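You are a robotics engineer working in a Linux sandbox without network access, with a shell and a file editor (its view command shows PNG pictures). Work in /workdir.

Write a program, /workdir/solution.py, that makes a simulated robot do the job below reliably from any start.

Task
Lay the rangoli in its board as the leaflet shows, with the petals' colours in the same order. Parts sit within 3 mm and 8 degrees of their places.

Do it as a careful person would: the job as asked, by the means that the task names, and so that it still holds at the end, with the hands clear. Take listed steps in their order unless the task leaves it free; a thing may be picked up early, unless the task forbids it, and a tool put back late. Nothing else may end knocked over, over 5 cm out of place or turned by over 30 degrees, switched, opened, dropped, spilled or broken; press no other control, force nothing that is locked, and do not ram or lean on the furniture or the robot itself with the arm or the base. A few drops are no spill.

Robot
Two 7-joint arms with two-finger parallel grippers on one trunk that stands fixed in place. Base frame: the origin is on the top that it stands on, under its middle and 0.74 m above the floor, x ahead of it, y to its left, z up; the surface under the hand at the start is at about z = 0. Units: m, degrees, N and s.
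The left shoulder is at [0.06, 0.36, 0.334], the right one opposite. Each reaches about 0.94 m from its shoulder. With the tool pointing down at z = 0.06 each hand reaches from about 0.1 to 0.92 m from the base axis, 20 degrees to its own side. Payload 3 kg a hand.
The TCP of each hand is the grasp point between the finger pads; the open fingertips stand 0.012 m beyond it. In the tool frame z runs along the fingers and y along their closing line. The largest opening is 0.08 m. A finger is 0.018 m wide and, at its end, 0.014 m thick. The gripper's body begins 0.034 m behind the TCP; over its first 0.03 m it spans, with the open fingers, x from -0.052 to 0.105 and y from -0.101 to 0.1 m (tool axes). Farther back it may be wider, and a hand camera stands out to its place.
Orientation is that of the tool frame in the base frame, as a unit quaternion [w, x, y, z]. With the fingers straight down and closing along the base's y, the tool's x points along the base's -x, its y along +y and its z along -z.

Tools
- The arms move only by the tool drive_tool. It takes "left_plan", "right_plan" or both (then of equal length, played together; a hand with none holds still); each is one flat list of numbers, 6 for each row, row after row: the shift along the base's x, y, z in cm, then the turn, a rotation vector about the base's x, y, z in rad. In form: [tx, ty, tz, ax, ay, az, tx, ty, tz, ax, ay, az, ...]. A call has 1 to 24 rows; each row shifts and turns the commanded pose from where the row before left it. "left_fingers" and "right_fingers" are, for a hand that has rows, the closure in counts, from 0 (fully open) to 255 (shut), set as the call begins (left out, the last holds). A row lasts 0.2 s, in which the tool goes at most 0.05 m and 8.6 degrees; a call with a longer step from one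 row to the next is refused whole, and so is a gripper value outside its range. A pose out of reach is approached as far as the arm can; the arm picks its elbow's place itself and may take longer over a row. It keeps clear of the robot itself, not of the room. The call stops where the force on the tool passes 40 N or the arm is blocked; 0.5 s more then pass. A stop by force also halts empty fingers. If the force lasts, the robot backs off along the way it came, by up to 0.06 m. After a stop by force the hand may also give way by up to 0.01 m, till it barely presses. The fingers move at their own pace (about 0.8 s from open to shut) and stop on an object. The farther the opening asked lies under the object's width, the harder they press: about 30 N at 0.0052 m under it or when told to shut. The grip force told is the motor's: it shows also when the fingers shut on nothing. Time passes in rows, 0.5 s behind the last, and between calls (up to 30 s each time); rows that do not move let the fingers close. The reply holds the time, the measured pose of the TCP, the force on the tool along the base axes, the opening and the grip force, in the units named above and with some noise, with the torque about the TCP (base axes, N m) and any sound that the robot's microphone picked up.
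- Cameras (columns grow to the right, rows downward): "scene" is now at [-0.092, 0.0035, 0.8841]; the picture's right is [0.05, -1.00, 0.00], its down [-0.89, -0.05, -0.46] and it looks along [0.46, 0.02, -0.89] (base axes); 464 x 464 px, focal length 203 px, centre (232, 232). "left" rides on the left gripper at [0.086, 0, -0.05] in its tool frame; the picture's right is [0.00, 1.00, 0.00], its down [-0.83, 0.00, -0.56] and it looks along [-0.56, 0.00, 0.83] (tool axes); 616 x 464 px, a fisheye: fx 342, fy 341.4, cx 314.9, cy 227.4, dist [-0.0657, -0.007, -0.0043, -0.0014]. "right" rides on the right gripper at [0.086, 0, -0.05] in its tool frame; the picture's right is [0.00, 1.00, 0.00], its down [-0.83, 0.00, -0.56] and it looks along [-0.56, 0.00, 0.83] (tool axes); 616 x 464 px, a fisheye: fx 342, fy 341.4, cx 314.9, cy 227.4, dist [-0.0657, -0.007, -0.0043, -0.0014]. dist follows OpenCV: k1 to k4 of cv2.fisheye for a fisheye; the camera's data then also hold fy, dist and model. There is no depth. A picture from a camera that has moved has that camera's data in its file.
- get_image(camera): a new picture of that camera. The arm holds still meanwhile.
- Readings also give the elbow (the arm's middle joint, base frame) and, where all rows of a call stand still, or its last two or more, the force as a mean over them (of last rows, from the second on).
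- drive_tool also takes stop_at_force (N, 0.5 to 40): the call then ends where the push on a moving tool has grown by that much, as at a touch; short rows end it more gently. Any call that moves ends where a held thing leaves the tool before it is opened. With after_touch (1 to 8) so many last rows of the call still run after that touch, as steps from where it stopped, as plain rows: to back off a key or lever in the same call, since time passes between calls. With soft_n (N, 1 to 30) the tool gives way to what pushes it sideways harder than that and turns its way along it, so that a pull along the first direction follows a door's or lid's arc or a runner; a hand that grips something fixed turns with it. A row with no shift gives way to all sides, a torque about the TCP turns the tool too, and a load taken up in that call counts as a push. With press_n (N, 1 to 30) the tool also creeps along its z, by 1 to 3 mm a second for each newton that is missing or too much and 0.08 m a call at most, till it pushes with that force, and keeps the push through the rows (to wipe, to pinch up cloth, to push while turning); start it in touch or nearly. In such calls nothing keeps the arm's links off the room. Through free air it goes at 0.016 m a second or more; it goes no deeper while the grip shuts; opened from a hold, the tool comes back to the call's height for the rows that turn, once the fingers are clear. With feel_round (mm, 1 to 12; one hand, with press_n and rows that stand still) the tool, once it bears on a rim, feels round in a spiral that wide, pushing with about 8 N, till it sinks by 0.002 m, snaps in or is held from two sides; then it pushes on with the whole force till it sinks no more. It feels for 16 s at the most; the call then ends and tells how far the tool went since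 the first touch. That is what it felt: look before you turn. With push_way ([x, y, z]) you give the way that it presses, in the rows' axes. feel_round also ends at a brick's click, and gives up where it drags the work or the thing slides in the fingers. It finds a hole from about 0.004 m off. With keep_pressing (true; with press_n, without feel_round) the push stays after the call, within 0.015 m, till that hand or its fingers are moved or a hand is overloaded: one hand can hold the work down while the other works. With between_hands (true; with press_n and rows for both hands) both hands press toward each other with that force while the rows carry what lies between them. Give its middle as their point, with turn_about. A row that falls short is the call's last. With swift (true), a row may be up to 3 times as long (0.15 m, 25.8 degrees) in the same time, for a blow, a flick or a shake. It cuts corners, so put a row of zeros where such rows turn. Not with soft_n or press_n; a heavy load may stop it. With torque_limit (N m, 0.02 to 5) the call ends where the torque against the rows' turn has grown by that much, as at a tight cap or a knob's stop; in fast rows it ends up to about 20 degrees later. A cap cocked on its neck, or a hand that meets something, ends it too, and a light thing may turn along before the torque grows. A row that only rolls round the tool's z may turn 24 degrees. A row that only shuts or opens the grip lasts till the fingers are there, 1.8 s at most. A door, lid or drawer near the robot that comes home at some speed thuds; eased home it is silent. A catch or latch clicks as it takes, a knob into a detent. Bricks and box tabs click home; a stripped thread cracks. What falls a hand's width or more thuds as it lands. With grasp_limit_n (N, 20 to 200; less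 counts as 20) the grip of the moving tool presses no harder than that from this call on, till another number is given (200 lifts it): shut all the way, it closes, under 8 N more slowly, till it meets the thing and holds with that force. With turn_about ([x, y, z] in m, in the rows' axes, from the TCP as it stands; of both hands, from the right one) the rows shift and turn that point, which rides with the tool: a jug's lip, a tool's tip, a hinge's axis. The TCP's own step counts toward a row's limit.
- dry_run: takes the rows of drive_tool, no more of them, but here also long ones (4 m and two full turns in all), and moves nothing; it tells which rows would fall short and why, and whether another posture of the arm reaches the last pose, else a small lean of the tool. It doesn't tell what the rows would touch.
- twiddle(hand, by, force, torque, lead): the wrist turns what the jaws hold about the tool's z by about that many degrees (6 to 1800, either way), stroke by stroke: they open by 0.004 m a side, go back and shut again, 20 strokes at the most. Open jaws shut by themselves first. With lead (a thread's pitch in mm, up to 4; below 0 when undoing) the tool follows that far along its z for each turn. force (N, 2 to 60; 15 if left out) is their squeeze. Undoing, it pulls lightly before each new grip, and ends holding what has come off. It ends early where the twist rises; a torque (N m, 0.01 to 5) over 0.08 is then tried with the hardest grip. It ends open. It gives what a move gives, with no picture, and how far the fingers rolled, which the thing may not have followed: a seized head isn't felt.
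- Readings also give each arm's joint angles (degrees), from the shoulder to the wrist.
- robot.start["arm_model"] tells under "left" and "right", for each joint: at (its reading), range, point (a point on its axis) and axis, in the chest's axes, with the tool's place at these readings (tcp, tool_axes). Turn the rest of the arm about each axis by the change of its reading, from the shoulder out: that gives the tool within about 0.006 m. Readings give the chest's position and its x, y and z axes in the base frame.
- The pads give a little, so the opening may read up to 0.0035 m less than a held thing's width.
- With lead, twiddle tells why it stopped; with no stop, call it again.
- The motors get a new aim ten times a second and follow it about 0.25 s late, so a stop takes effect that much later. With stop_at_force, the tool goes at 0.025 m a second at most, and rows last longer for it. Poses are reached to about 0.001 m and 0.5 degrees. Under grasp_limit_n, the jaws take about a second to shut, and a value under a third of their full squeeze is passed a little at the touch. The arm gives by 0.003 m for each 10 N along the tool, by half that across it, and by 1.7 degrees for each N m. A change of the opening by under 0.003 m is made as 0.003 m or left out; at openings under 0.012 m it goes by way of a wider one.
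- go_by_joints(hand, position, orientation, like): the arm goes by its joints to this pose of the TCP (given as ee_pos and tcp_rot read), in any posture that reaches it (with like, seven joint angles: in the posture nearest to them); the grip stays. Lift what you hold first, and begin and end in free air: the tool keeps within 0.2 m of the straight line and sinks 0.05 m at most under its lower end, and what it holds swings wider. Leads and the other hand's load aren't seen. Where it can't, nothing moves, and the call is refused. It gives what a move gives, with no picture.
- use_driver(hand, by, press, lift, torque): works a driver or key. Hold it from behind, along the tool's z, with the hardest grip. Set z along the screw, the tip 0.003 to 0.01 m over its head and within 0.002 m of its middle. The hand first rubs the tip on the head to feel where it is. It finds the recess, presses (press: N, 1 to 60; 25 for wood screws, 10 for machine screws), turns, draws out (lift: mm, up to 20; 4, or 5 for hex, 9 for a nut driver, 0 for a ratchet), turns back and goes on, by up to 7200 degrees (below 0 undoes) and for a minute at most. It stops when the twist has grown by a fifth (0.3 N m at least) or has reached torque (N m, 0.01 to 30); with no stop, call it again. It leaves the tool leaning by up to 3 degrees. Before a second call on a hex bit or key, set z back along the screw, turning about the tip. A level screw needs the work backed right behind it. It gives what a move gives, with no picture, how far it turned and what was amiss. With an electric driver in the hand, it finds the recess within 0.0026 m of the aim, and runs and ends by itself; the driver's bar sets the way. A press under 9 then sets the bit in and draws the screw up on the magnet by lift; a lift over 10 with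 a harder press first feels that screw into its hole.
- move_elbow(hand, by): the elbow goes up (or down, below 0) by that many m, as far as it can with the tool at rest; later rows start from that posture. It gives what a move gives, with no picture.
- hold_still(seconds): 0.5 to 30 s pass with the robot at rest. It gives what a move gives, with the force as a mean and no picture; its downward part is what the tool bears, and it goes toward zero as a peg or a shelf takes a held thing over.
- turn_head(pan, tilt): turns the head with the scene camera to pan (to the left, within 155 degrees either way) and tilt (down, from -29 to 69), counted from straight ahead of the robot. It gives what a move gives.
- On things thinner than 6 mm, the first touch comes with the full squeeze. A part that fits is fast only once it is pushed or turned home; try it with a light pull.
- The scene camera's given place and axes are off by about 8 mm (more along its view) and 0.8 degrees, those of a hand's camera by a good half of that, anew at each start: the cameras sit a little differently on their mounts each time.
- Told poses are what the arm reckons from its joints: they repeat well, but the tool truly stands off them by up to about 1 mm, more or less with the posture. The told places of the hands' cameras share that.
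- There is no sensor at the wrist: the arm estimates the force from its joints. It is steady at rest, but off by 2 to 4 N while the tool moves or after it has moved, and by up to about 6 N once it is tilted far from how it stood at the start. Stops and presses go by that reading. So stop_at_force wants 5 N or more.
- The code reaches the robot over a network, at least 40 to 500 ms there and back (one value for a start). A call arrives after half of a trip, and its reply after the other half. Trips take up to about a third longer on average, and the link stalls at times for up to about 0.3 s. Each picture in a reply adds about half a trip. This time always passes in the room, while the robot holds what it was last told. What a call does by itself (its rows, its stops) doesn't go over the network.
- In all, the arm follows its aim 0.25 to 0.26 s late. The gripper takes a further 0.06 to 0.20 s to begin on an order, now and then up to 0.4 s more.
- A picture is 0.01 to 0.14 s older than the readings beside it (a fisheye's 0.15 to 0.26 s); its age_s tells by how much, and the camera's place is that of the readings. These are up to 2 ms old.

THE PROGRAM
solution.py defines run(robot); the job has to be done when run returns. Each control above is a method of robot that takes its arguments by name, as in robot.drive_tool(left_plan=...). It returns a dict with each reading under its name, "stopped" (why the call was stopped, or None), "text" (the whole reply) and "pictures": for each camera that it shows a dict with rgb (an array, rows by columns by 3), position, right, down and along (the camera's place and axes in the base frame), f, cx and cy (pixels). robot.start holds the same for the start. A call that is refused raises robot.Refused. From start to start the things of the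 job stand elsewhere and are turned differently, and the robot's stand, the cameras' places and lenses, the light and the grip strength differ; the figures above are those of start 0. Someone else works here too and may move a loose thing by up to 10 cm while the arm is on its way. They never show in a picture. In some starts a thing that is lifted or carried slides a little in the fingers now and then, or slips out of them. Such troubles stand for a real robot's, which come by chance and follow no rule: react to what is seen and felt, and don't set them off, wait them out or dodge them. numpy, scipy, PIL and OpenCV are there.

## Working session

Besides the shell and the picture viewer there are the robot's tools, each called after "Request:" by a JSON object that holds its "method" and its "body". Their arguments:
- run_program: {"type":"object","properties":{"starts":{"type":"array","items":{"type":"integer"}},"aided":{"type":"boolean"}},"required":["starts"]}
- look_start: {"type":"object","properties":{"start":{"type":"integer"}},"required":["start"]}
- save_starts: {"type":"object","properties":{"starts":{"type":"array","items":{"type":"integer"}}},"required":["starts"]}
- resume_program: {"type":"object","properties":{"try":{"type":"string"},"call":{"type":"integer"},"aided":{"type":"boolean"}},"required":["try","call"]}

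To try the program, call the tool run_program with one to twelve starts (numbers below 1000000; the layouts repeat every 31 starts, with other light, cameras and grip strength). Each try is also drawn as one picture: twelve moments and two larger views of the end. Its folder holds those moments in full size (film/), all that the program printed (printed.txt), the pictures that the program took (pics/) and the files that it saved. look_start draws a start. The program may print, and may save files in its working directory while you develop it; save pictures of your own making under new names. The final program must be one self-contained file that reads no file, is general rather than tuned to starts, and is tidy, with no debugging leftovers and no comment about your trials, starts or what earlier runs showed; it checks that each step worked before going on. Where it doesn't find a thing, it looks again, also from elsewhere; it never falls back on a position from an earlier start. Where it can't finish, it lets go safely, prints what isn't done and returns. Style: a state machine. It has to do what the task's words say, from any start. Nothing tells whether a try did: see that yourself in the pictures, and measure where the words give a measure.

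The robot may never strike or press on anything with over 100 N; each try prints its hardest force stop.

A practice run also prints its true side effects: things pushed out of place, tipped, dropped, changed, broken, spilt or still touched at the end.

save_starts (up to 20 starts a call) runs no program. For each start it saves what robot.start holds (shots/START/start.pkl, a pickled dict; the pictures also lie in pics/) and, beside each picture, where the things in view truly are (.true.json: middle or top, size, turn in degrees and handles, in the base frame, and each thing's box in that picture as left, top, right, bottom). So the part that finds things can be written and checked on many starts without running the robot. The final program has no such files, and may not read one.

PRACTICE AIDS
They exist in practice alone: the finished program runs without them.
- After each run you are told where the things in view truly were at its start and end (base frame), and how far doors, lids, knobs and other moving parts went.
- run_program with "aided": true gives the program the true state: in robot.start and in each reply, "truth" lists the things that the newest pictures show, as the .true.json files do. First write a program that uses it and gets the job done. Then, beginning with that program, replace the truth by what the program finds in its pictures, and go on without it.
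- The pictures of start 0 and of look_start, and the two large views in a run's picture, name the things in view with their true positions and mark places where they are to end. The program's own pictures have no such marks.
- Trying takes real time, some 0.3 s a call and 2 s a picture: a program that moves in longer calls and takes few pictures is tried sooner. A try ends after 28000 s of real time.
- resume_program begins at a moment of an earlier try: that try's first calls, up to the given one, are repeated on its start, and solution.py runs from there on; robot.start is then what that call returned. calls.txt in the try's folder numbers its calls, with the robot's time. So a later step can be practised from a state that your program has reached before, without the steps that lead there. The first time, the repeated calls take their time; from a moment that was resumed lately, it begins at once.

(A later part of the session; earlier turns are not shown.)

View /tmp/v.png

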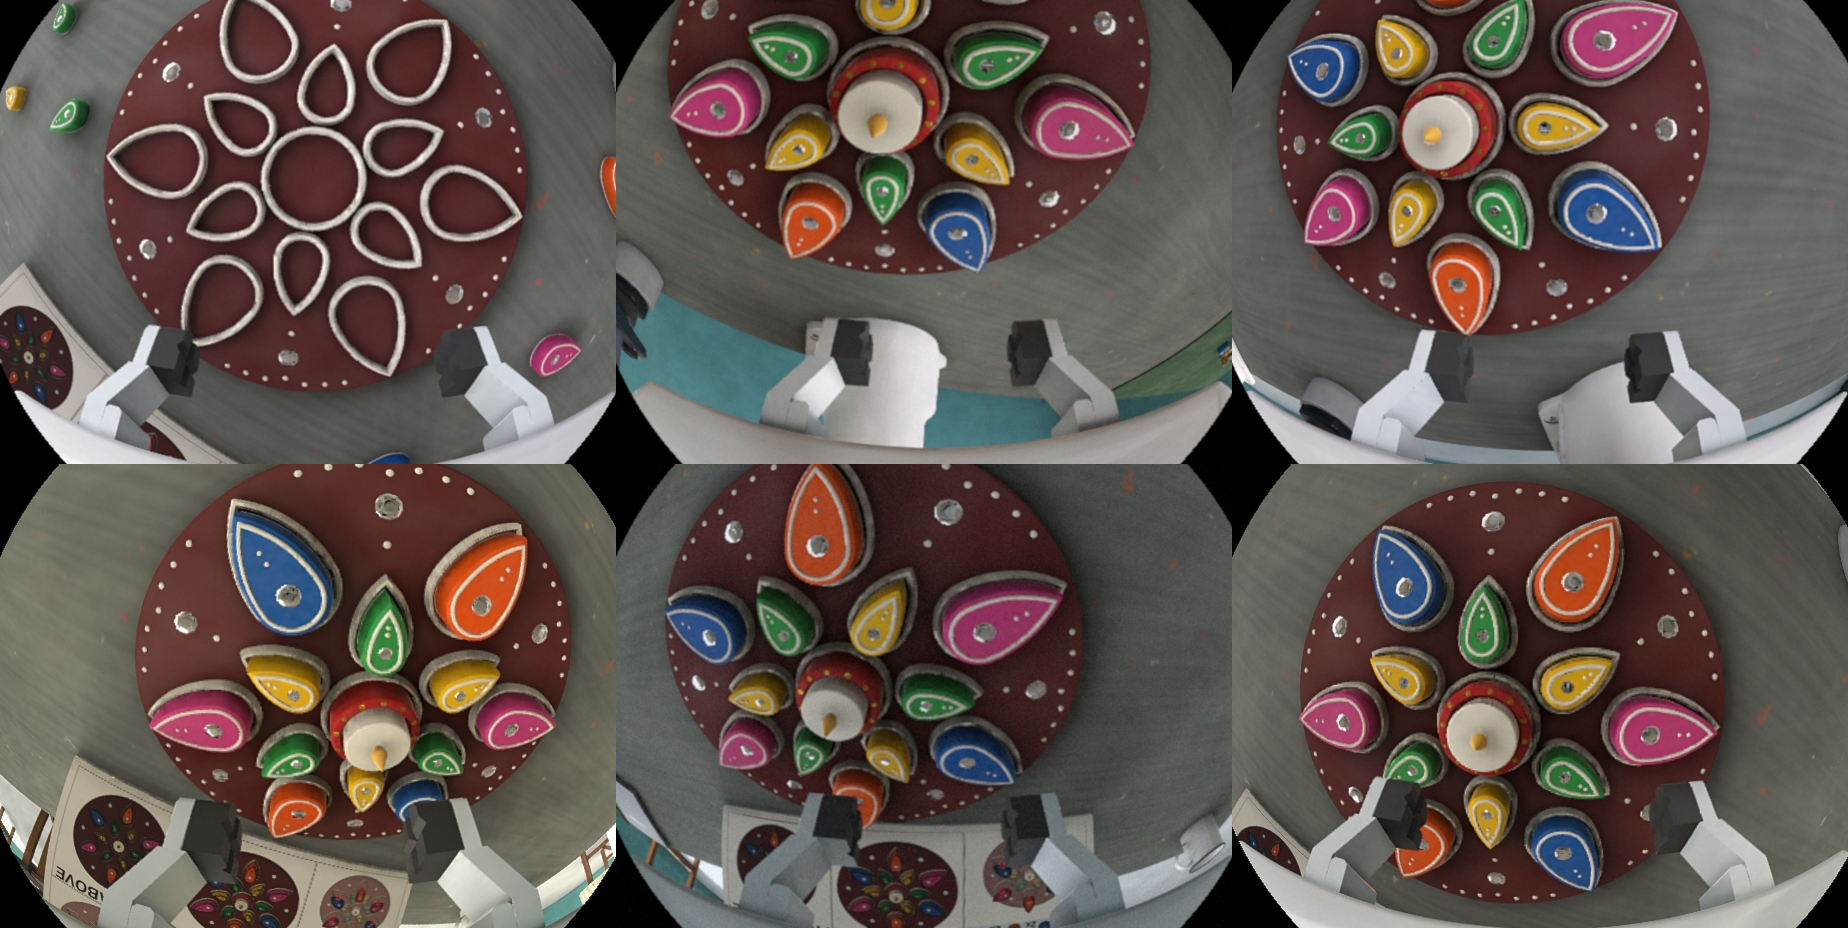

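```bash
cd /workdir; cmp solution.py rangoli.py && echo identical; sed -n 1,22p solution.py; grep -n -i -E "open\(|truth|pickle|imwrite|\.save|start [0-9]|trial|debug|TODO|earlier run" solution.py; python - <<'EOF'
import ast,re,collections
src=open('solution.py').read(); t=ast.parse(src)
words=collections.Counter(re.findall(r'[A-Za-z_]\w*',src))
names=set()
for n in ast.walk(t):
    if isinstance(n,(ast.FunctionDef,ast.ClassDef)): names.add(n.name)
    elif isinstance(n,ast.Name) and isinstance(n.ctx,ast.Store): names.add(n.id)
    elif isinstance(n,ast.alias): names.add((n.asname or n.name).split('.')[0])
print('used once only:',[n for n in names if words[n]<2 and not n.startswith('_')])
for f in ast.walk(t):
    if isinstance(f,ast.FunctionDef):
        st={n.id for n in ast.walk(f) if isinstance(n,ast.Name) and isinstance(n.ctx,ast.Store)}|{a.arg for a in f.args.args}
        ld={n.id for n in ast.walk(f) if isinstance(n,ast.Name) and isinstance(n.ctx,ast.Load)}
        u=[x for x in st-ld if x not in('_','self')]
        if u: print(f.name,u)
EOF
```

```text
identical
"""Lay a rangoli in its board as the leaflet shows.

The job is a state machine (class Job). It finds the board, calibrates the hand
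cameras on the board's dots, reads the leaflet, maps the loose parts and then
lays them in the leaflet's order: dish, tea light, small petals, large petals.
Lengths are in metres, angles in degrees, poses are 4 x 4 matrices in the base frame.
"""
import time
from dataclasses import dataclass
from functools import cache

import cv2
import numpy as np
from scipy.optimize import least_squares
from scipy.sparse.csgraph import dijkstra
from scipy.spatial.transform import Rotation


# ---------------------------------------------------------------- geometry

def spin(axis, degrees):
    """Rotation matrices about a coordinate axis."""
1002:        trials = misfit(frame @ pose(*((change + step * np.eye(7, 6)) * spread).T)).reshape(7, -1)
1003:        error, slopes = trials[6], (trials[:6] - trials[6]) / step
1016:        frame = adjust(near, lambda trial: view.project(carry(trial, dots)) - pixels, spread)
1221:        def misfit(trial):
1222:            return ((view.project(carry(trial, points)) - found) * across).sum(-1)
used once only: []
```

Request:
{"method": "run_program", "body": {"starts": [86,87,88,90,91,92,93,94,95,96,97,98]}}

```text
start 86: the program ran to its end; ended at 567 s after 381 calls; force stops 0; side effects: none; picture: runs/044_start86/film.png
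truly, at the start (base frame, m): rangoli board middle [0.366, -0.03, 0.012], turned -86.0 degrees; small yellow petal middle [0.303, -0.39, 0.01], turned 171.0 degrees; small green petal middle [0.295, -0.274, 0.01], turned -66.0 degrees; small yellow petal middle [0.457, -0.39, 0.01], turned -20.0 degrees; small yellow petal middle [0.292, -0.452, 0.01], turned -51.0 degrees; small green petal middle [0.392, -0.341, 0.01], turned 116.0 degrees; large pink petal middle [0.436, 0.317, 0.01], turned 100.0 degrees; large orange petal middle [0.392, 0.182, 0.01], turned -151.0 degrees; large blue petal middle [0.225, 0.404, 0.01], turned -145.0 degrees; large pink petal middle [0.274, 0.203, 0.01], turned 0.0 degrees; large orange petal middle [0.065, 0.105, 0.01], turned -144.0 degrees; large blue petal middle [0.255, 0.283, 0.01], turned 70.0 degrees; lamp dish middle [0.195, -0.318, 0.01], turned -109.0 degrees; tea light middle [0.441, -0.51, 0.017], turned 69.0 degrees; leaflet middle [0.653, -0.134, 0.133], turned -88.0 degrees; enamel mug middle [0.68, 0.47, 0.04], turned -78.0 degrees
truly, at the end (base frame, m): rangoli board middle [0.366, -0.03, 0.012], turned -86.0 degrees; small yellow petal middle [0.37, -0.089, 0.027], turned -87.0 degrees; small green petal middle [0.42, -0.056, 0.027], turned -26.0 degrees; small yellow petal middle [0.415, 0.004, 0.027], turned 34.0 degrees; small green petal middle [0.362, 0.03, 0.027], turned 93.0 degrees; small yellow petal middle [0.313, -0.004, 0.027], turned 154.0 degrees; small green petal middle [0.317, -0.062, 0.027], turned -146.0 degrees; large pink petal middle [0.308, 0.058, 0.027], turned 124.0 degrees; large orange petal middle [0.472, -0.022, 0.027], turned 4.0 degrees; large blue petal middle [0.32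, -0.124, 0.027], turned -116.0 degrees; large pink petal middle [0.424, -0.117, 0.027], turned -56.0 degrees; large orange petal middle [0.261, -0.037, 0.027], turned -176.0 degrees; large blue petal middle [0.413, 0.065, 0.027], turned 64.0 degrees; lamp dish middle [0.367, -0.03, 0.027], turned -176.0 degrees; tea light middle [0.366, -0.03, 0.048], turned 141.0 degrees; blue mould cover middle [0.285, -1.07, 0.011], turned -90.0 degrees
The leaflet's petals, anticlockwise: green, yellow, green, yellow, green, yellow, orange, blue, pink, orange, blue, pink
To be laid: red lamp dish, white tea light, green small petal, green small petal, green small petal, yellow small petal, yellow small petal, yellow small petal, orange large petal, orange large petal, blue large petal, pink large petal, pink large petal, blue large petal
The red lamp dish has slid in the fingers
The red lamp dish has caught on something
The red lamp dish has been set aside for a better grip
Laid: the red lamp dish in the middle
Laid: the white tea light in the middle
Laid: the yellow small petal at 60 degrees
The green small petal is not where it was
Laid: the green small petal at 0 degrees
Laid: the green small petal at -120 degrees
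Laid: the yellow small petal at -60 degrees
Laid: the yellow small petal at 180 degrees
Laid: the green small petal at 120 degrees
Laid: the pink large petal at -30 degrees
Laid: the orange large petal at 30 degrees
Laid: the pink large petal at 150 degrees
Laid: the blue large petal at 90 degrees
Laid: the orange large petal at -150 degrees
The blue large petal has been set aside for a better grip
Laid: the blue large petal at -90 degrees
The rangoli is laid

start 87: the program ran to its end; ended at 717 s after 348 calls; force stops 0; side effects: none; picture: runs/044_start87/film.png
truly, at the start (base frame, m): rangoli board middle [0.329, 0.249, 0.012], turned 88.0 degrees; small yellow petal middle [0.27, -0.083, 0.01], turned 112.0 degrees; small green petal middle [0.561, -0.043, 0.01], turned 112.0 degrees; small yellow petal middle [0.197, 0.048, 0.01], turned -21.0 degrees; small green petal middle [0.462, 0.018, 0.01], turned -30.0 degrees; small yellow petal middle [0.429, -0.195, 0.01], turned -62.0 degrees; small green petal middle [0.488, -0.159, 0.01], turned -41.0 degrees; large pink petal middle [0.408, 0.482, 0.01], turned 167.0 degrees; large orange petal middle [0.289, 0.506, 0.01], turned 80.0 degrees; large blue petal middle [0.153, 0.74, 0.01], turned 93.0 degrees; large pink petal middle [0.483, 0.637, 0.01], turned 161.0 degrees; large orange petal middle [0.22, 0.487, 0.01], turned -96.0 degrees; large blue petal middle [0.264, 0.659, 0.01], turned -111.0 degrees; lamp dish middle [0.369, -0.098, 0.01], turned 37.0 degrees; tea light middle [0.177, -0.017, 0.017], turned -21.0 degrees; leaflet middle [0.633, 0.332, 0.133], turned -88.0 degrees
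truly, at the end (base frame, m): rangoli board middle [0.329, 0.249, 0.012], turned 88.0 degrees; small yellow petal middle [0.279, 0.28, 0.027], turned 147.0 degrees; small green petal middle [0.277, 0.221, 0.027], turned -152.0 degrees; small yellow petal middle [0.326, 0.19, 0.027], turned -92.0 degrees; small green petal middle [0.379, 0.218, 0.027], turned -32.0 degrees; small yellow petal middle [0.381, 0.277, 0.027], turned 28.0 degrees; small green petal middle [0.331, 0.307, 0.027], turned 87.0 degrees; large pink petal middle [0.28, 0.342, 0.027], turned 118.0 degrees; large orange petal middle [0.435, 0.244, 0.027], turned -2.0 degrees; large blue petal middle [0.385, 0.337, 0.027], turned 58.0 degrees; large pink petal middle [0.378, 0.155, 0.027], turned -62.0 degrees; large orange petal middle [0.224, 0.253, 0.027], turned 178.0 degrees; large blue petal middle [0.273, 0.159, 0.027], turned -122.0 degrees; lamp dish middle [0.329, 0.248, 0.027], turned 67.0 degrees; tea light middle [0.329, 0.248, 0.048], turned -25.0 degrees; yellow mould block middle [0.285, -0.855, 0.015], turned -90.0 degrees
The leaflet's petals, anticlockwise: green, yellow, green, yellow, green, yellow, orange, blue, pink, orange, blue, pink
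To be laid: green small petal, orange large petal, red lamp dish, white tea light, green small petal, yellow small petal, yellow small petal, yellow small petal, green small petal, blue large petal, pink large petal, blue large petal, orange large petal, pink large petal
Laid: the red lamp dish in the middle
Laid: the white tea light in the middle
Laid: the green small petal at 0 degrees
Laid: the green small petal at -120 degrees
Laid: the yellow small petal at -60 degrees
Laid: the green small petal at 120 degrees
Laid: the yellow small petal at 60 degrees
Laid: the yellow small petal at 180 degrees
Laid: the pink large petal at -30 degrees
Laid: the blue large petal at 90 degrees
Laid: the orange large petal at 30 degrees
The blue large petal has been set aside for a better grip
Laid: the blue large petal at -90 degrees
The pink large petal has been set aside for a better grip
Laid: the pink large petal at 150 degrees
The orange large petal has been set aside for a better grip
The orange large petal has caught on something
Laid: the orange large petal at -150 degrees
The rangoli is laid

start 88: the program ran to its end; ended at 590 s after 321 calls; force stops 0; side effects: none; picture: runs/044_start88/film.png
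truly, at the start (base frame, m): rangoli board middle [0.375, -0.134, 0.012], turned -91.0 degrees; small yellow petal middle [0.43, -0.449, 0.01], turned -157.0 degrees; small green petal middle [0.318, -0.424, 0.01], turned 155.0 degrees; small yellow petal middle [0.506, -0.38, 0.01], turned 166.0 degrees; small green petal middle [0.119, -0.48, 0.01], turned 54.0 degrees; small yellow petal middle [0.611, -0.377, 0.01], turned -40.0 degrees; small green petal middle [0.312, -0.51, 0.01], turned 58.0 degrees; large pink petal middle [0.26, 0.382, 0.01], turned -158.0 degrees; large orange petal middle [0.418, 0.183, 0.01], turned 120.0 degrees; large blue petal middle [0.332, 0.092, 0.01], turned -10.0 degrees; large pink petal middle [0.165, 0.142, 0.01], turned 46.0 degrees; large orange petal middle [0.416, 0.289, 0.01], turned 20.0 degrees; large blue petal middle [0.267, 0.211, 0.01], turned 102.0 degrees; lamp dish middle [0.389, -0.371, 0.01], turned 81.0 degrees; tea light middle [0.478, -0.529, 0.017], turned -129.0 degrees; leaflet middle [0.652, -0.075, 0.133], turned -88.0 degrees
truly, at the end (base frame, m): rangoli board middle [0.375, -0.134, 0.012], turned -91.0 degrees; small yellow petal middle [0.325, -0.104, 0.027], turned 149.0 degrees; small green petal middle [0.376, -0.076, 0.027], turned 90.0 degrees; small yellow petal middle [0.427, -0.106, 0.027], turned 29.0 degrees; small green petal middle [0.324, -0.162, 0.027], turned -151.0 degrees; small yellow petal middle [0.375, -0.193, 0.027], turned -91.0 degrees; small green petal middle [0.426, -0.166, 0.027], turned -30.0 degrees; large pink petal middle [0.426, -0.227, 0.027], turned -61.0 degrees; large orange petal middle [0.481, -0.137, 0.027], turned -1.0 degrees; large blue petal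 middle [0.321, -0.225, 0.027], turned -121.0 degrees; large pink petal middle [0.325, -0.043, 0.027], turned 119.0 degrees; large orange petal middle [0.27, -0.133, 0.027], turned 179.0 degrees; large blue petal middle [0.429, -0.044, 0.027], turned 59.0 degrees; lamp dish middle [0.375, -0.135, 0.027], turned 99.0 degrees; tea light middle [0.376, -0.135, 0.048], turned -68.0 degrees
The leaflet's petals, anticlockwise: green, yellow, green, yellow, green, yellow, orange, blue, pink, orange, blue, pink
To be laid: yellow small petal, yellow small petal, white tea light, green small petal, green small petal, green small petal, yellow small petal, red lamp dish, blue large petal, blue large petal, pink large petal, orange large petal, orange large petal, pink large petal
Laid: the red lamp dish in the middle
Laid: the white tea light in the middle
Laid: the yellow small petal at 60 degrees
Laid: the yellow small petal at 180 degrees
Laid: the green small petal at 120 degrees
Laid: the green small petal at 0 degrees
Laid: the yellow small petal at -60 degrees
The green small petal has been set aside for a better grip
Laid: the green small petal at -120 degrees
Laid: the blue large petal at 90 degrees
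Laid: the pink large petal at 150 degrees
Laid: the orange large petal at 30 degrees
Laid: the blue large petal at -90 degrees
Laid: the orange large petal at -150 degrees
Laid: the pink large petal at -30 degrees
The rangoli is laid

start 90: the program ran to its end; ended at 669 s after 410 calls; force stops 0; side effects: none; picture: runs/044_start90/film.png
truly, at the start (base frame, m): rangoli board middle [0.345, -0.088, 0.012], turned -102.0 degrees; small yellow petal middle [0.29, -0.457, 0.01], turned -80.0 degrees; small green petal middle [0.094, -0.214, 0.01], turned 110.0 degrees; small yellow petal middle [0.407, -0.451, 0.01], turned 132.0 degrees; small green petal middle [0.363, -0.324, 0.01], turned -117.0 degrees; small yellow petal middle [0.218, -0.313, 0.01], turned 145.0 degrees; small green petal middle [0.414, -0.345, 0.01], turned 84.0 degrees; large pink petal middle [0.603, 0.208, 0.01], turned -5.0 degrees; large orange petal middle [0.307, 0.248, 0.01], turned 29.0 degrees; large blue petal middle [0.459, 0.15, 0.01], turned 171.0 degrees; large pink petal middle [0.437, 0.381, 0.01], turned -35.0 degrees; large orange petal middle [0.347, 0.459, 0.01], turned 166.0 degrees; large blue petal middle [0.077, 0.117, 0.01], turned 5.0 degrees; lamp dish middle [0.186, -0.469, 0.01], turned 115.0 degrees; tea light middle [0.485, -0.413, 0.017], turned -158.0 degrees; leaflet middle [0.653, -0.051, 0.133], turned -94.0 degrees
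truly, at the end (base frame, m): rangoli board middle [0.345, -0.088, 0.012], turned -102.0 degrees; small yellow petal middle [0.401, -0.069, 0.027], turned 18.0 degrees; small green petal middle [0.289, -0.106, 0.027], turned -161.0 degrees; small yellow petal middle [0.3, -0.049, 0.027], turned 138.0 degrees; small green petal middle [0.389, -0.127, 0.027], turned -42.0 degrees; small yellow petal middle [0.333, -0.147, 0.027], turned -101.0 degrees; small green petal middle [0.356, -0.03, 0.027], turned 79.0 degrees; large pink petal middle [0.311, 0.012, 0.027], turned 108.0 degrees; large orange petal middle [0.448, -0.109, 0.027], turned -11.0 degrees; large blue petal middle [0.414, -0.009, 0.027], turned 48.0 degrees; large pink petal middle [0.378, -0.188, 0.027], turned -71.0 degrees; large orange petal middle [0.241, -0.067, 0.027], turned 168.0 degrees; large blue petal middle [0.275, -0.167, 0.027], turned -131.0 degrees; lamp dish middle [0.345, -0.087, 0.027], turned -122.0 degrees; tea light middle [0.344, -0.087, 0.048], turned -110.0 degrees; blue mould cover middle [0.285, -1.07, 0.011], turned -90.0 degrees
The leaflet's petals, anticlockwise: green, yellow, green, yellow, green, yellow, orange, blue, pink, orange, blue, pink
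To be laid: white tea light, blue large petal, red lamp dish, yellow small petal, yellow small petal, green small petal, green small petal, orange large petal, green small petal, yellow small petal, blue large petal, pink large petal, orange large petal, pink large petal
Laid: the red lamp dish in the middle
Laid: the white tea light in the middle
Laid: the green small petal at 120 degrees
The yellow small petal has caught on something
Laid: the yellow small petal at 180 degrees
Laid: the green small petal at 0 degrees
Laid: the yellow small petal at -60 degrees
Laid: the yellow small petal at 60 degrees
The green small petal has been set aside for a better grip
Laid: the green small petal at -120 degrees
Laid: the blue large petal at 90 degrees
Laid: the pink large petal at -30 degrees
Laid: the orange large petal at 30 degrees
Laid: the orange large petal at -150 degrees
The blue large petal has been set aside for a better grip
Laid: the blue large petal at -90 degrees
The pink large petal has been set aside for a better grip
Laid: the pink large petal at 150 degrees
The rangoli is laid

start 91: the program ran to its end; ended at 537 s after 331 calls; force stops 0; side effects: none; picture: runs/044_start91/film.png
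truly, at the start (base frame, m): rangoli board middle [0.324, -0.1, 0.012], turned 9.0 degrees; small yellow petal middle [0.411, -0.324, 0.01], turned 35.0 degrees; small green petal middle [0.261, -0.325, 0.01], turned 175.0 degrees; small yellow petal middle [0.56, -0.32, 0.01], turned 42.0 degrees; small green petal middle [0.331, -0.478, 0.01], turned 17.0 degrees; small yellow petal middle [0.103, -0.216, 0.01], turned 65.0 degrees; small green petal middle [0.393, -0.578, 0.01], turned -162.0 degrees; large pink petal middle [0.348, 0.317, 0.01], turned -114.0 degrees; large orange petal middle [0.223, 0.131, 0.01], turned -40.0 degrees; large blue petal middle [0.223, 0.331, 0.01], turned 157.0 degrees; large pink petal middle [0.368, 0.194, 0.01], turned -91.0 degrees; large orange petal middle [0.484, 0.141, 0.01], turned -22.0 degrees; large blue petal middle [0.525, 0.272, 0.01], turned -21.0 degrees; lamp dish middle [0.543, -0.393, 0.01], turned 178.0 degrees; tea light middle [0.477, -0.404, 0.017], turned -99.0 degrees; leaflet middle [0.679, -0.06, 0.133], turned -92.0 degrees
truly, at the end (base frame, m): rangoli board middle [0.324, -0.1, 0.012], turned 9.0 degrees; small yellow petal middle [0.303, -0.156, 0.027], turned -111.0 degrees; small green petal middle [0.266, -0.109, 0.027], turned -171.0 degrees; small yellow petal middle [0.382, -0.091, 0.027], turned 9.0 degrees; small green petal middle [0.345, -0.045, 0.027], turned 69.0 degrees; small yellow petal middle [0.287, -0.054, 0.027], turned 128.0 degrees; small green petal middle [0.361, -0.147, 0.027], turned -52.0 degrees; large pink petal middle [0.308, 0.004, 0.027], turned 99.0 degrees; large orange petal middle [0.226, -0.062, 0.027], turned 159.0 degrees; large blue petal middle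 [0.242, -0.166, 0.027], turned -142.0 degrees; large pink petal middle [0.34, -0.204, 0.027], turned -82.0 degrees; large orange petal middle [0.423, -0.139, 0.027], turned -21.0 degrees; large blue petal middle [0.406, -0.035, 0.027], turned 39.0 degrees; lamp dish middle [0.324, -0.099, 0.027], turned -137.0 degrees; tea light middle [0.324, -0.1, 0.048], turned -57.0 degrees
The leaflet's petals, anticlockwise: green, yellow, green, yellow, green, yellow, orange, blue, pink, orange, blue, pink
To be laid: red lamp dish, white tea light, yellow small petal, green small petal, green small petal, yellow small petal, yellow small petal, green small petal, orange large petal, blue large petal, orange large petal, blue large petal, pink large petal, pink large petal
Laid: the red lamp dish in the middle
The white tea light has caught on something
The white tea light has slid in the fingers
The white tea light has been set aside for a better grip
Laid: the white tea light in the middle
Laid: the yellow small petal at 60 degrees
Laid: the green small petal at 0 degrees
The green small petal is not where it was
Laid: the green small petal at -120 degrees
Laid: the yellow small petal at -60 degrees
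Laid: the green small petal at 120 degrees
The yellow small petal has been set aside for a better grip
Laid: the yellow small petal at 180 degrees
Laid: the orange large petal at 30 degrees
Laid: the blue large petal at 90 degrees
Laid: the pink large petal at -30 degrees
Laid: the pink large petal at 150 degrees
Laid: the orange large petal at -150 degrees
Laid: the blue large petal at -90 degrees
The rangoli is laid

start 92: the program ran to its end; ended at 720 s after 384 calls; force stops 0; side effects: none; picture: runs/044_start92/film.png
truly, at the start (base frame, m): rangoli board middle [0.389, -0.153, 0.012], turned -88.0 degrees; small yellow petal middle [0.494, -0.616, 0.01], turned -124.0 degrees; small green petal middle [0.529, -0.357, 0.01], turned -99.0 degrees; small yellow petal middle [0.31, -0.521, 0.01], turned 60.0 degrees; small green petal middle [0.218, -0.501, 0.01], turned 97.0 degrees; small yellow petal middle [0.484, -0.549, 0.01], turned 173.0 degrees; small green petal middle [0.453, -0.439, 0.01], turned 5.0 degrees; large pink petal middle [0.523, 0.096, 0.01], turned 172.0 degrees; large orange petal middle [0.398, 0.238, 0.01], turned -142.0 degrees; large blue petal middle [0.128, 0.182, 0.01], turned 102.0 degrees; large pink petal middle [0.366, 0.073, 0.01], turned -41.0 degrees; large orange petal middle [0.194, 0.274, 0.01], turned -100.0 degrees; large blue petal middle [0.151, 0.03, 0.01], turned 19.0 degrees; lamp dish middle [0.573, -0.431, 0.01], turned 60.0 degrees; tea light middle [0.162, -0.231, 0.017], turned 26.0 degrees; leaflet middle [0.673, -0.151, 0.133], turned -90.0 degrees
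truly, at the end (base frame, m): rangoli board middle [0.389, -0.153, 0.012], turned -88.0 degrees; small yellow petal middle [0.438, -0.122, 0.027], turned 33.0 degrees; small green petal middle [0.386, -0.095, 0.027], turned 92.0 degrees; small yellow petal middle [0.391, -0.213, 0.027], turned -87.0 degrees; small green petal middle [0.339, -0.185, 0.027], turned -147.0 degrees; small yellow petal middle [0.337, -0.126, 0.027], turned 152.0 degrees; small green petal middle [0.441, -0.181, 0.027], turned -27.0 degrees; large pink petal middle [0.332, -0.064, 0.027], turned 122.0 degrees; large orange petal middle [0.283, -0.158, 0.027], turned -177.0 degrees; large blue petal middle [0.438, -0.06, 0.027], turned 62.0 degrees; large pink petal middle [0.446, -0.242, 0.027], turned -57.0 degrees; large orange petal middle [0.494, -0.149, 0.027], turned 2.0 degrees; large blue petal middle [0.34, -0.247, 0.027], turned -118.0 degrees; lamp dish middle [0.388, -0.153, 0.027], turned 100.0 degrees; tea light middle [0.389, -0.153, 0.048], turned 51.0 degrees
The leaflet's petals, anticlockwise: green, yellow, green, yellow, green, yellow, orange, blue, pink, orange, blue, pink
To be laid: red lamp dish, green small petal, green small petal, yellow small petal, green small petal, yellow small petal, white tea light, blue large petal, yellow small petal, blue large petal, pink large petal, pink large petal, orange large petal, orange large petal
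Laid: the red lamp dish in the middle
Laid: the white tea light in the middle
Laid: the green small petal at 0 degrees
Laid: the yellow small petal at 60 degrees
Laid: the yellow small petal at 180 degrees
Laid: the yellow small petal at -60 degrees
The green small petal has been set aside for a better grip
Laid: the green small petal at 120 degrees
The green small petal has been set aside for a better grip
Laid: the green small petal at -120 degrees
Laid: the pink large petal at 150 degrees
Laid: the pink large petal at -30 degrees
Laid: the orange large petal at -150 degrees
Laid: the blue large petal at 90 degrees
Laid: the blue large petal at -90 degrees
The orange large petal has been set aside for a better grip
Laid: the orange large petal at 30 degrees
The rangoli is laid

start 93: the program ran to its end; ended at 634 s after 375 calls; force stops 0; side effects: none; picture: runs/044_start93/film.png
truly, at the start (base frame, m): rangoli board middle [0.365, -0.065, 0.012], turned -95.0 degrees; small yellow petal middle [0.438, -0.357, 0.01], turned -117.0 degrees; small green petal middle [0.156, -0.155, 0.01], turned -101.0 degrees; small yellow petal middle [0.432, -0.264, 0.01], turned 160.0 degrees; small green petal middle [0.337, -0.263, 0.01], turned 175.0 degrees; small yellow petal middle [0.617, -0.347, 0.01], turned -23.0 degrees; small green petal middle [0.36, -0.323, 0.01], turned 167.0 degrees; large pink petal middle [0.199, 0.229, 0.01], turned -11.0 degrees; large orange petal middle [0.602, 0.323, 0.01], turned -125.0 degrees; large blue petal middle [0.337, 0.205, 0.01], turned -101.0 degrees; large pink petal middle [0.29, 0.356, 0.01], turned 23.0 degrees; large orange petal middle [0.487, 0.345, 0.01], turned -119.0 degrees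; large blue petal middle [0.465, 0.236, 0.01], turned -86.0 degrees; lamp dish middle [0.344, -0.405, 0.01], turned -164.0 degrees; tea light middle [0.511, -0.306, 0.017], turned -152.0 degrees; leaflet middle [0.659, 0.032, 0.133], turned -89.0 degrees
truly, at the end (base frame, m): rangoli board middle [0.365, -0.065, 0.012], turned -95.0 degrees; small yellow petal middle [0.418, -0.04, 0.027], turned 25.0 degrees; small green petal middle [0.414, -0.098, 0.027], turned -35.0 degrees; small yellow petal middle [0.36, -0.124, 0.027], turned -95.0 degrees; small green petal middle [0.312, -0.09, 0.027], turned -155.0 degrees; small yellow petal middle [0.317, -0.031, 0.027], turned 145.0 degrees; small green petal middle [0.37, -0.007, 0.027], turned 85.0 degrees; large pink petal middle [0.41, -0.16, 0.027], turned -65.0 degrees; large orange petal middle [0.26, -0.056, 0.027], turned 175.0 degrees; large blue petal middle [0.426, 0.022, 0.027], turned 55.0 degrees; large pink petal middle [0.32, 0.031, 0.027], turned 115.0 degrees; large orange petal middle [0.47, -0.074, 0.027], turned -5.0 degrees; large blue petal middle [0.304, -0.152, 0.027], turned -125.0 degrees; lamp dish middle [0.365, -0.065, 0.027], turned -149.0 degrees; tea light middle [0.366, -0.065, 0.048], turned -113.0 degrees; blue mould cover middle [0.285, -1.07, 0.011], turned -90.0 degrees
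The leaflet's petals, anticlockwise: green, yellow, green, yellow, green, yellow, orange, blue, pink, orange, blue, pink
To be laid: white tea light, yellow small petal, red lamp dish, yellow small petal, yellow small petal, green small petal, green small petal, green small petal, orange large petal, orange large petal, blue large petal, pink large petal, pink large petal, blue large petal
The red lamp dish is not where it was
Laid: the red lamp dish in the middle
Laid: the white tea light in the middle
The yellow small petal has slipped out of the fingers
The yellow small petal has tumbled
The yellow small petal has been set aside for a better grip
Laid: the yellow small petal at 180 degrees
Laid: the yellow small petal at -60 degrees
Laid: the yellow small petal at 60 degrees
Laid: the green small petal at 0 degrees
The green small petal has slipped out of the fingers
The green small petal has tumbled
The green small petal has been set aside for a better grip
Laid: the green small petal at -120 degrees
Laid: the green small petal at 120 degrees
Laid: the blue large petal at -90 degrees
Laid: the orange large petal at -150 degrees
Laid: the orange large petal at 30 degrees
Laid: the blue large petal at 90 degrees
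Laid: the pink large petal at -30 degrees
Laid: the pink large petal at 150 degrees
The rangoli is laid

start 94: the program ran to its end; ended at 750 s after 435 calls; force stops 0; side effects: none; picture: runs/044_start94/film.png
truly, at the start (base frame, m): rangoli board middle [0.313, 0.28, 0.012], turned -174.0 degrees; small yellow petal middle [0.513, 0.235, 0.01], turned -111.0 degrees; small green petal middle [0.286, 0.081, 0.01], turned -173.0 degrees; small yellow petal middle [0.316, -0.01, 0.01], turned 130.0 degrees; small green petal middle [0.086, 0.176, 0.01], turned -81.0 degrees; small yellow petal middle [0.601, -0.047, 0.01], turned 153.0 degrees; small green petal middle [0.245, -0.188, 0.01], turned 26.0 degrees; large pink petal middle [0.481, 0.605, 0.01], turned -169.0 degrees; large orange petal middle [0.27, 0.753, 0.01], turned 150.0 degrees; large blue petal middle [0.405, 0.728, 0.01], turned 38.0 degrees; large pink petal middle [0.371, 0.582, 0.01], turned -123.0 degrees; large orange petal middle [0.084, 0.475, 0.01], turned -155.0 degrees; large blue petal middle [0.285, 0.576, 0.01], turned -78.0 degrees; lamp dish middle [0.387, -0.06, 0.01], turned -97.0 degrees; tea light middle [0.093, 0.037, 0.017], turned -80.0 degrees; leaflet middle [0.669, 0.25, 0.133], turned -90.0 degrees
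truly, at the end (base frame, m): rangoli board middle [0.313, 0.28, 0.012], turned -174.0 degrees; small yellow petal middle [0.279, 0.327, 0.027], turned 126.0 degrees; small green petal middle [0.255, 0.274, 0.027], turned -175.0 degrees; small yellow petal middle [0.288, 0.226, 0.027], turned -115.0 degrees; small green petal middle [0.348, 0.231, 0.027], turned -54.0 degrees; small yellow petal middle [0.371, 0.286, 0.027], turned 5.0 degrees; small green petal middle [0.338, 0.334, 0.027], turned 66.0 degrees; large pink petal middle [0.303, 0.385, 0.027], turned 96.0 degrees; large orange petal middle [0.41, 0.237, 0.027], turned -24.0 degrees; large blue petal middle [0.399, 0.34, 0.027], turned 36.0 degrees; large pink petal middle [0.324, 0.174, 0.027], turned -85.0 degrees; large orange petal middle [0.217, 0.323, 0.027], turned 155.0 degrees; large blue petal middle [0.227, 0.218, 0.027], turned -145.0 degrees; lamp dish middle [0.314, 0.279, 0.027], turned -71.0 degrees; tea light middle [0.313, 0.279, 0.048], turned -94.0 degrees; yellow mould block middle [0.285, -0.855, 0.015], turned -90.0 degrees
The leaflet's petals, anticlockwise: green, yellow, green, yellow, green, yellow, orange, blue, pink, orange, blue, pink
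To be laid: green small petal, green small petal, green small petal, yellow small petal, yellow small petal, white tea light, yellow small petal, blue large petal, blue large petal, pink large petal, pink large petal, orange large petal, orange large petal, red lamp dish
The red lamp dish is not where it was
Laid: the red lamp dish in the middle
The white tea light has to be taken in another way
The white tea light has been set aside for a better grip
Laid: the white tea light in the middle
Laid: the green small petal at -120 degrees
Laid: the yellow small petal at -60 degrees
Laid: the green small petal at 0 degrees
Laid: the green small petal at 120 degrees
The yellow small petal has caught on something
The yellow small petal has been set aside for a better grip
Laid: the yellow small petal at 180 degrees
The yellow small petal has been set aside for a better grip
Laid: the yellow small petal at 60 degrees
Laid: the blue large petal at 90 degrees
Laid: the orange large petal at 30 degrees
Laid: the pink large petal at -30 degrees
Laid: the pink large petal at 150 degrees
The blue large petal has been set aside for a better grip
Laid: the blue large petal at -90 degrees
The hand cannot get down to the orange large petal
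The orange large petal has been set aside for a better grip
Laid: the orange large petal at -150 degrees
The rangoli is laid

start 95: the program ran to its end; ended at 681 s after 359 calls; force stops 0; side effects: none; picture: runs/044_start95/film.png
truly, at the start (base frame, m): rangoli board middle [0.364, -0.071, 0.012], turned -85.0 degrees; small yellow petal middle [0.589, -0.382, 0.01], turned -85.0 degrees; small green petal middle [0.337, -0.342, 0.01], turned 163.0 degrees; small yellow petal middle [0.42, -0.282, 0.01], turned 7.0 degrees; small green petal middle [0.335, -0.402, 0.01], turned 163.0 degrees; small yellow petal middle [0.245, -0.422, 0.01], turned 100.0 degrees; small green petal middle [0.5, -0.341, 0.01], turned 3.0 degrees; large pink petal middle [0.368, 0.259, 0.01], turned -156.0 degrees; large orange petal middle [0.143, 0.193, 0.01], turned -40.0 degrees; large blue petal middle [0.468, 0.182, 0.01], turned -167.0 degrees; large pink petal middle [0.446, 0.42, 0.01], turned 120.0 degrees; large orange petal middle [0.476, 0.285, 0.01], turned 59.0 degrees; large blue petal middle [0.256, 0.321, 0.01], turned 161.0 degrees; lamp dish middle [0.327, -0.481, 0.01], turned -155.0 degrees; tea light middle [0.501, -0.441, 0.017], turned 18.0 degrees; leaflet middle [0.676, -0.107, 0.133], turned -90.0 degrees
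truly, at the end (base frame, m): rangoli board middle [0.364, -0.071, 0.012], turned -85.0 degrees; small yellow petal middle [0.412, -0.036, 0.027], turned 35.0 degrees; small green petal middle [0.316, -0.105, 0.027], turned -145.0 degrees; small yellow petal middle [0.31, -0.045, 0.027], turned 156.0 degrees; small green petal middle [0.417, -0.096, 0.027], turned -25.0 degrees; small yellow petal middle [0.369, -0.129, 0.027], turned -85.0 degrees; small green petal middle [0.358, -0.011, 0.027], turned 95.0 degrees; large pink petal middle [0.303, 0.015, 0.027], turned 125.0 degrees; large orange petal middle [0.469, -0.061, 0.027], turned 5.0 degrees; large blue petal middle [0.408, 0.024, 0.027], turned 65.0 degrees; large pink petal middle [0.424, -0.157, 0.027], turned -55.0 degrees; large orange petal middle [0.259, -0.079, 0.027], turned -174.0 degrees; large blue petal middle [0.32, -0.167, 0.027], turned -115.0 degrees; lamp dish middle [0.363, -0.07, 0.027], turned -96.0 degrees; tea light middle [0.363, -0.071, 0.048], turned 71.0 degrees; blue mould cover middle [0.285, -1.07, 0.011], turned -90.0 degrees
The leaflet's petals, anticlockwise: green, yellow, green, yellow, green, yellow, orange, blue, pink, orange, blue, pink
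To be laid: white tea light, green small petal, yellow small petal, red lamp dish, green small petal, green small petal, yellow small petal, yellow small petal, orange large petal, blue large petal, orange large petal, blue large petal, pink large petal, pink large petal
Laid: the red lamp dish in the middle
Laid: the white tea light in the middle
The green small petal has slipped out of the fingers
The green small petal has tumbled
The green small petal has been set aside for a better grip
Laid: the yellow small petal at 60 degrees
Laid: the green small petal at 120 degrees
Laid: the yellow small petal at 180 degrees
Laid: the green small petal at -120 degrees
The fingers have not got hold of the green small petal
Laid: the green small petal at 0 degrees
The yellow small petal has been set aside for a better grip
Laid: the yellow small petal at -60 degrees
Laid: the orange large petal at 30 degrees
Laid: the blue large petal at 90 degrees
Laid: the pink large petal at 150 degrees
Laid: the orange large petal at -150 degrees
Laid: the pink large petal at -30 degrees
Laid: the blue large petal at -90 degrees
The rangoli is laid

start 96: the program ran to its end; ended at 541 s after 322 calls; force stops 0; side effects: none; picture: runs/044_start96/film.png
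truly, at the start (base frame, m): rangoli board middle [0.362, -0.149, 0.012], turned 90.0 degrees; small yellow petal middle [0.218, -0.356, 0.01], turned 153.0 degrees; small green petal middle [0.318, -0.593, 0.01], turned -11.0 degrees; small yellow petal middle [0.323, -0.419, 0.01], turned 167.0 degrees; small green petal middle [0.434, -0.551, 0.01], turned 127.0 degrees; small yellow petal middle [0.407, -0.457, 0.01], turned -100.0 degrees; small green petal middle [0.245, -0.488, 0.01], turned 175.0 degrees; large pink petal middle [0.528, 0.174, 0.01], turned -125.0 degrees; large orange petal middle [0.143, 0.146, 0.01], turned -80.0 degrees; large blue petal middle [0.244, 0.338, 0.01], turned -21.0 degrees; large pink petal middle [0.501, 0.076, 0.01], turned 127.0 degrees; large orange petal middle [0.396, 0.323, 0.01], turned 30.0 degrees; large blue petal middle [0.289, 0.062, 0.01], turned 33.0 degrees; lamp dish middle [0.472, -0.387, 0.01], turned 98.0 degrees; tea light middle [0.497, -0.514, 0.017], turned -164.0 degrees; leaflet middle [0.642, -0.193, 0.133], turned -90.0 degrees
truly, at the end (base frame, m): rangoli board middle [0.362, -0.149, 0.012], turned 90.0 degrees; small yellow petal middle [0.312, -0.12, 0.027], turned 150.0 degrees; small green petal middle [0.414, -0.179, 0.027], turned -30.0 degrees; small yellow petal middle [0.363, -0.209, 0.027], turned -90.0 degrees; small green petal middle [0.363, -0.09, 0.027], turned 89.0 degrees; small yellow petal middle [0.414, -0.119, 0.027], turned 29.0 degrees; small green petal middle [0.311, -0.178, 0.027], turned -151.0 degrees; large pink petal middle [0.415, -0.241, 0.027], turned -60.0 degrees; large orange petal middle [0.468, -0.151, 0.027], turned 0.0 degrees; large blue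 petal middle [0.309, -0.24, 0.027], turned -120.0 degrees; large pink petal middle [0.31, -0.058, 0.027], turned 120.0 degrees; large orange petal middle [0.258, -0.149, 0.027], turned 180.0 degrees; large blue petal middle [0.415, -0.059, 0.027], turned 60.0 degrees; lamp dish middle [0.361, -0.149, 0.027], turned 129.0 degrees; tea light middle [0.361, -0.149, 0.048], turned -117.0 degrees
The leaflet's petals, anticlockwise: green, yellow, green, yellow, green, yellow, orange, blue, pink, orange, blue, pink
To be laid: red lamp dish, white tea light, green small petal, green small petal, green small petal, yellow small petal, yellow small petal, yellow small petal, blue large petal, orange large petal, pink large petal, pink large petal, orange large petal, blue large petal
Laid: the red lamp dish in the middle
Laid: the white tea light in the middle
Laid: the green small petal at 120 degrees
Laid: the yellow small petal at 60 degrees
Laid: the green small petal at 0 degrees
Laid: the yellow small petal at 180 degrees
Laid: the yellow small petal at -60 degrees
The green small petal has been set aside for a better grip
Laid: the green small petal at -120 degrees
Laid: the pink large petal at 150 degrees
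Laid: the blue large petal at 90 degrees
Laid: the pink large petal at -30 degrees
Laid: the orange large petal at 30 degrees
Laid: the orange large petal at -150 degrees
The blue large petal has been set aside for a better grip
Laid: the blue large petal at -90 degrees
The rangoli is laid

start 97: the program ran to its end; ended at 620 s after 379 calls; force stops 0; side effects: none; picture: runs/044_start97/film.png
truly, at the start (base frame, m): rangoli board middle [0.324, -0.114, 0.012], turned -89.0 degrees; small yellow petal middle [0.327, -0.374, 0.01], turned -133.0 degrees; small green petal middle [0.473, -0.467, 0.01], turned 128.0 degrees; small yellow petal middle [0.237, -0.435, 0.01], turned -9.0 degrees; small yellow petal middle [0.363, -0.313, 0.01], turned -160.0 degrees; small green petal middle [0.417, -0.403, 0.01], turned 32.0 degrees; large pink petal middle [0.356, 0.105, 0.01], turned -40.0 degrees; large orange petal middle [0.269, 0.169, 0.01], turned 121.0 degrees; large blue petal middle [0.161, 0.148, 0.01], turned 50.0 degrees; large pink petal middle [0.464, 0.319, 0.01], turned 161.0 degrees; large orange petal middle [0.244, 0.281, 0.01], turned -149.0 degrees; large blue petal middle [0.545, 0.2, 0.01], turned -34.0 degrees; lamp dish middle [0.46, -0.334, 0.01], turned -99.0 degrees; tea light middle [0.123, -0.25, 0.017], turned -113.0 degrees; leaflet middle [0.626, -0.137, 0.133], turned -90.0 degrees; notebook middle [0.61, -0.64, 0.007], turned -107.0 degrees
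truly, at the end (base frame, m): rangoli board middle [0.324, -0.114, 0.012], turned -89.0 degrees; small yellow petal middle [0.375, -0.084, 0.027], turned 31.0 degrees; small green petal middle [0.323, -0.054, 0.027], turned 91.0 degrees; small yellow petal middle [0.273, -0.085, 0.027], turned 151.0 degrees; small green petal middle [0.274, -0.144, 0.027], turned -149.0 degrees; small yellow petal middle [0.326, -0.173, 0.027], turned -89.0 degrees; small green petal middle [0.376, -0.142, 0.027], turned -28.0 degrees; large pink petal middle [0.379, -0.204, 0.027], turned -59.0 degrees; large orange petal middle [0.43, -0.112, 0.027], turned 1.0 degrees; large blue petal middle [0.375, -0.022, 0.027], turned 61.0 degrees; large pink petal middle [0.27, -0.023, 0.027], turned 122.0 degrees; large orange petal middle [0.219, -0.116, 0.027], turned -179.0 degrees; large blue petal middle [0.274, -0.206, 0.027], turned -119.0 degrees; lamp dish middle [0.324, -0.114, 0.027], turned -100.0 degrees; tea light middle [0.325, -0.115, 0.048], turned 101.0 degrees
The leaflet's petals, anticlockwise: green, yellow, green, yellow, green, yellow, orange, blue, pink, orange, blue, pink
To be laid: pink large petal, red lamp dish, white tea light, green small petal, green small petal, green small petal, yellow small petal, yellow small petal, yellow small petal, orange large petal, blue large petal, blue large petal, pink large petal, orange large petal
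Laid: the red lamp dish in the middle
The white tea light has to be taken in another way
The white tea light has been set aside for a better grip
Laid: the white tea light in the middle
Laid: the yellow small petal at -60 degrees
Laid: the yellow small petal at 60 degrees
Laid: the green small petal at 120 degrees
Laid: the green small petal at 0 degrees
The green small petal has been set aside for a better grip
The green small petal is not where it was
Laid: the green small petal at -120 degrees
The yellow small petal has been set aside for a better grip
Laid: the yellow small petal at 180 degrees
Laid: the blue large petal at -90 degrees
Laid: the pink large petal at 150 degrees
Laid: the pink large petal at -30 degrees
Laid: the blue large petal at 90 degrees
Laid: the orange large petal at 30 degrees
Laid: the orange large petal at -150 degrees
The rangoli is laid

start 98: the program ran to its end; ended at 480 s after 284 calls; force stops 0; side effects: none; picture: runs/044_start98/film.png
truly, at the start (base frame, m): rangoli board middle [0.365, -0.25, 0.012], turned -90.0 degrees; small yellow petal middle [0.376, -0.68, 0.01], turned -167.0 degrees; small green petal middle [0.399, -0.479, 0.01], turned 97.0 degrees; small yellow petal middle [0.366, -0.549, 0.01], turned -65.0 degrees; small green petal middle [0.116, -0.621, 0.01], turned 30.0 degrees; small yellow petal middle [0.302, -0.503, 0.01], turned 154.0 degrees; small green petal middle [0.191, -0.623, 0.01], turned -3.0 degrees; large pink petal middle [0.294, 0.11, 0.01], turned 171.0 degrees; large orange petal middle [0.273, -0.032, 0.01], turned 65.0 degrees; large blue petal middle [0.154, 0.025, 0.01], turned -139.0 degrees; large pink petal middle [0.576, 0.078, 0.01], turned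 -96.0 degrees; large orange petal middle [0.439, 0.134, 0.01], turned 153.0 degrees; large blue petal middle [0.369, -0.004, 0.01], turned -43.0 degrees; lamp dish middle [0.446, -0.607, 0.01], turned -68.0 degrees; tea light middle [0.613, -0.49, 0.017], turned 147.0 degrees; leaflet middle [0.681, -0.204, 0.133], turned -88.0 degrees
truly, at the end (base frame, m): rangoli board middle [0.365, -0.25, 0.012], turned -90.0 degrees; small yellow petal middle [0.416, -0.22, 0.027], turned 30.0 degrees; small green petal middle [0.365, -0.19, 0.027], turned 90.0 degrees; small yellow petal middle [0.365, -0.31, 0.027], turned -90.0 degrees; small green petal middle [0.314, -0.279, 0.027], turned -151.0 degrees; small yellow petal middle [0.314, -0.221, 0.027], turned 150.0 degrees; small green petal middle [0.417, -0.279, 0.027], turned -30.0 degrees; large pink petal middle [0.418, -0.342, 0.027], turned -60.0 degrees; large orange petal middle [0.472, -0.25, 0.027], turned 0.0 degrees; large blue petal middle [0.313, -0.341, 0.027], turned -120.0 degrees; large pink petal middle [0.313, -0.159, 0.027], turned 120.0 degrees; large orange petal middle [0.26, -0.25, 0.027], turned -180.0 degrees; large blue petal middle [0.418, -0.159, 0.027], turned 60.0 degrees; lamp dish middle [0.365, -0.25, 0.027], turned -38.0 degrees; tea light middle [0.365, -0.249, 0.048], turned 141.0 degrees
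The leaflet's petals, anticlockwise: green, yellow, green, yellow, green, yellow, orange, blue, pink, orange, blue, pink
To be laid: red lamp dish, white tea light, green small petal, green small petal, green small petal, yellow small petal, yellow small petal, yellow small petal, orange large petal, blue large petal, blue large petal, orange large petal, pink large petal, pink large petal
Laid: the red lamp dish in the middle
Laid: the white tea light in the middle
Laid: the yellow small petal at 60 degrees
The green small petal has caught on something
Laid: the green small petal at 120 degrees
Laid: the green small petal at 0 degrees
Laid: the yellow small petal at 180 degrees
Laid: the yellow small petal at -60 degrees
Laid: the green small petal at -120 degrees
Laid: the orange large petal at 30 degrees
Laid: the blue large petal at 90 degrees
Laid: the pink large petal at 150 degrees
Laid: the orange large petal at -150 degrees
Laid: the blue large petal at -90 degrees
Laid: the pink large petal at -30 degrees
The rangoli is laid
```

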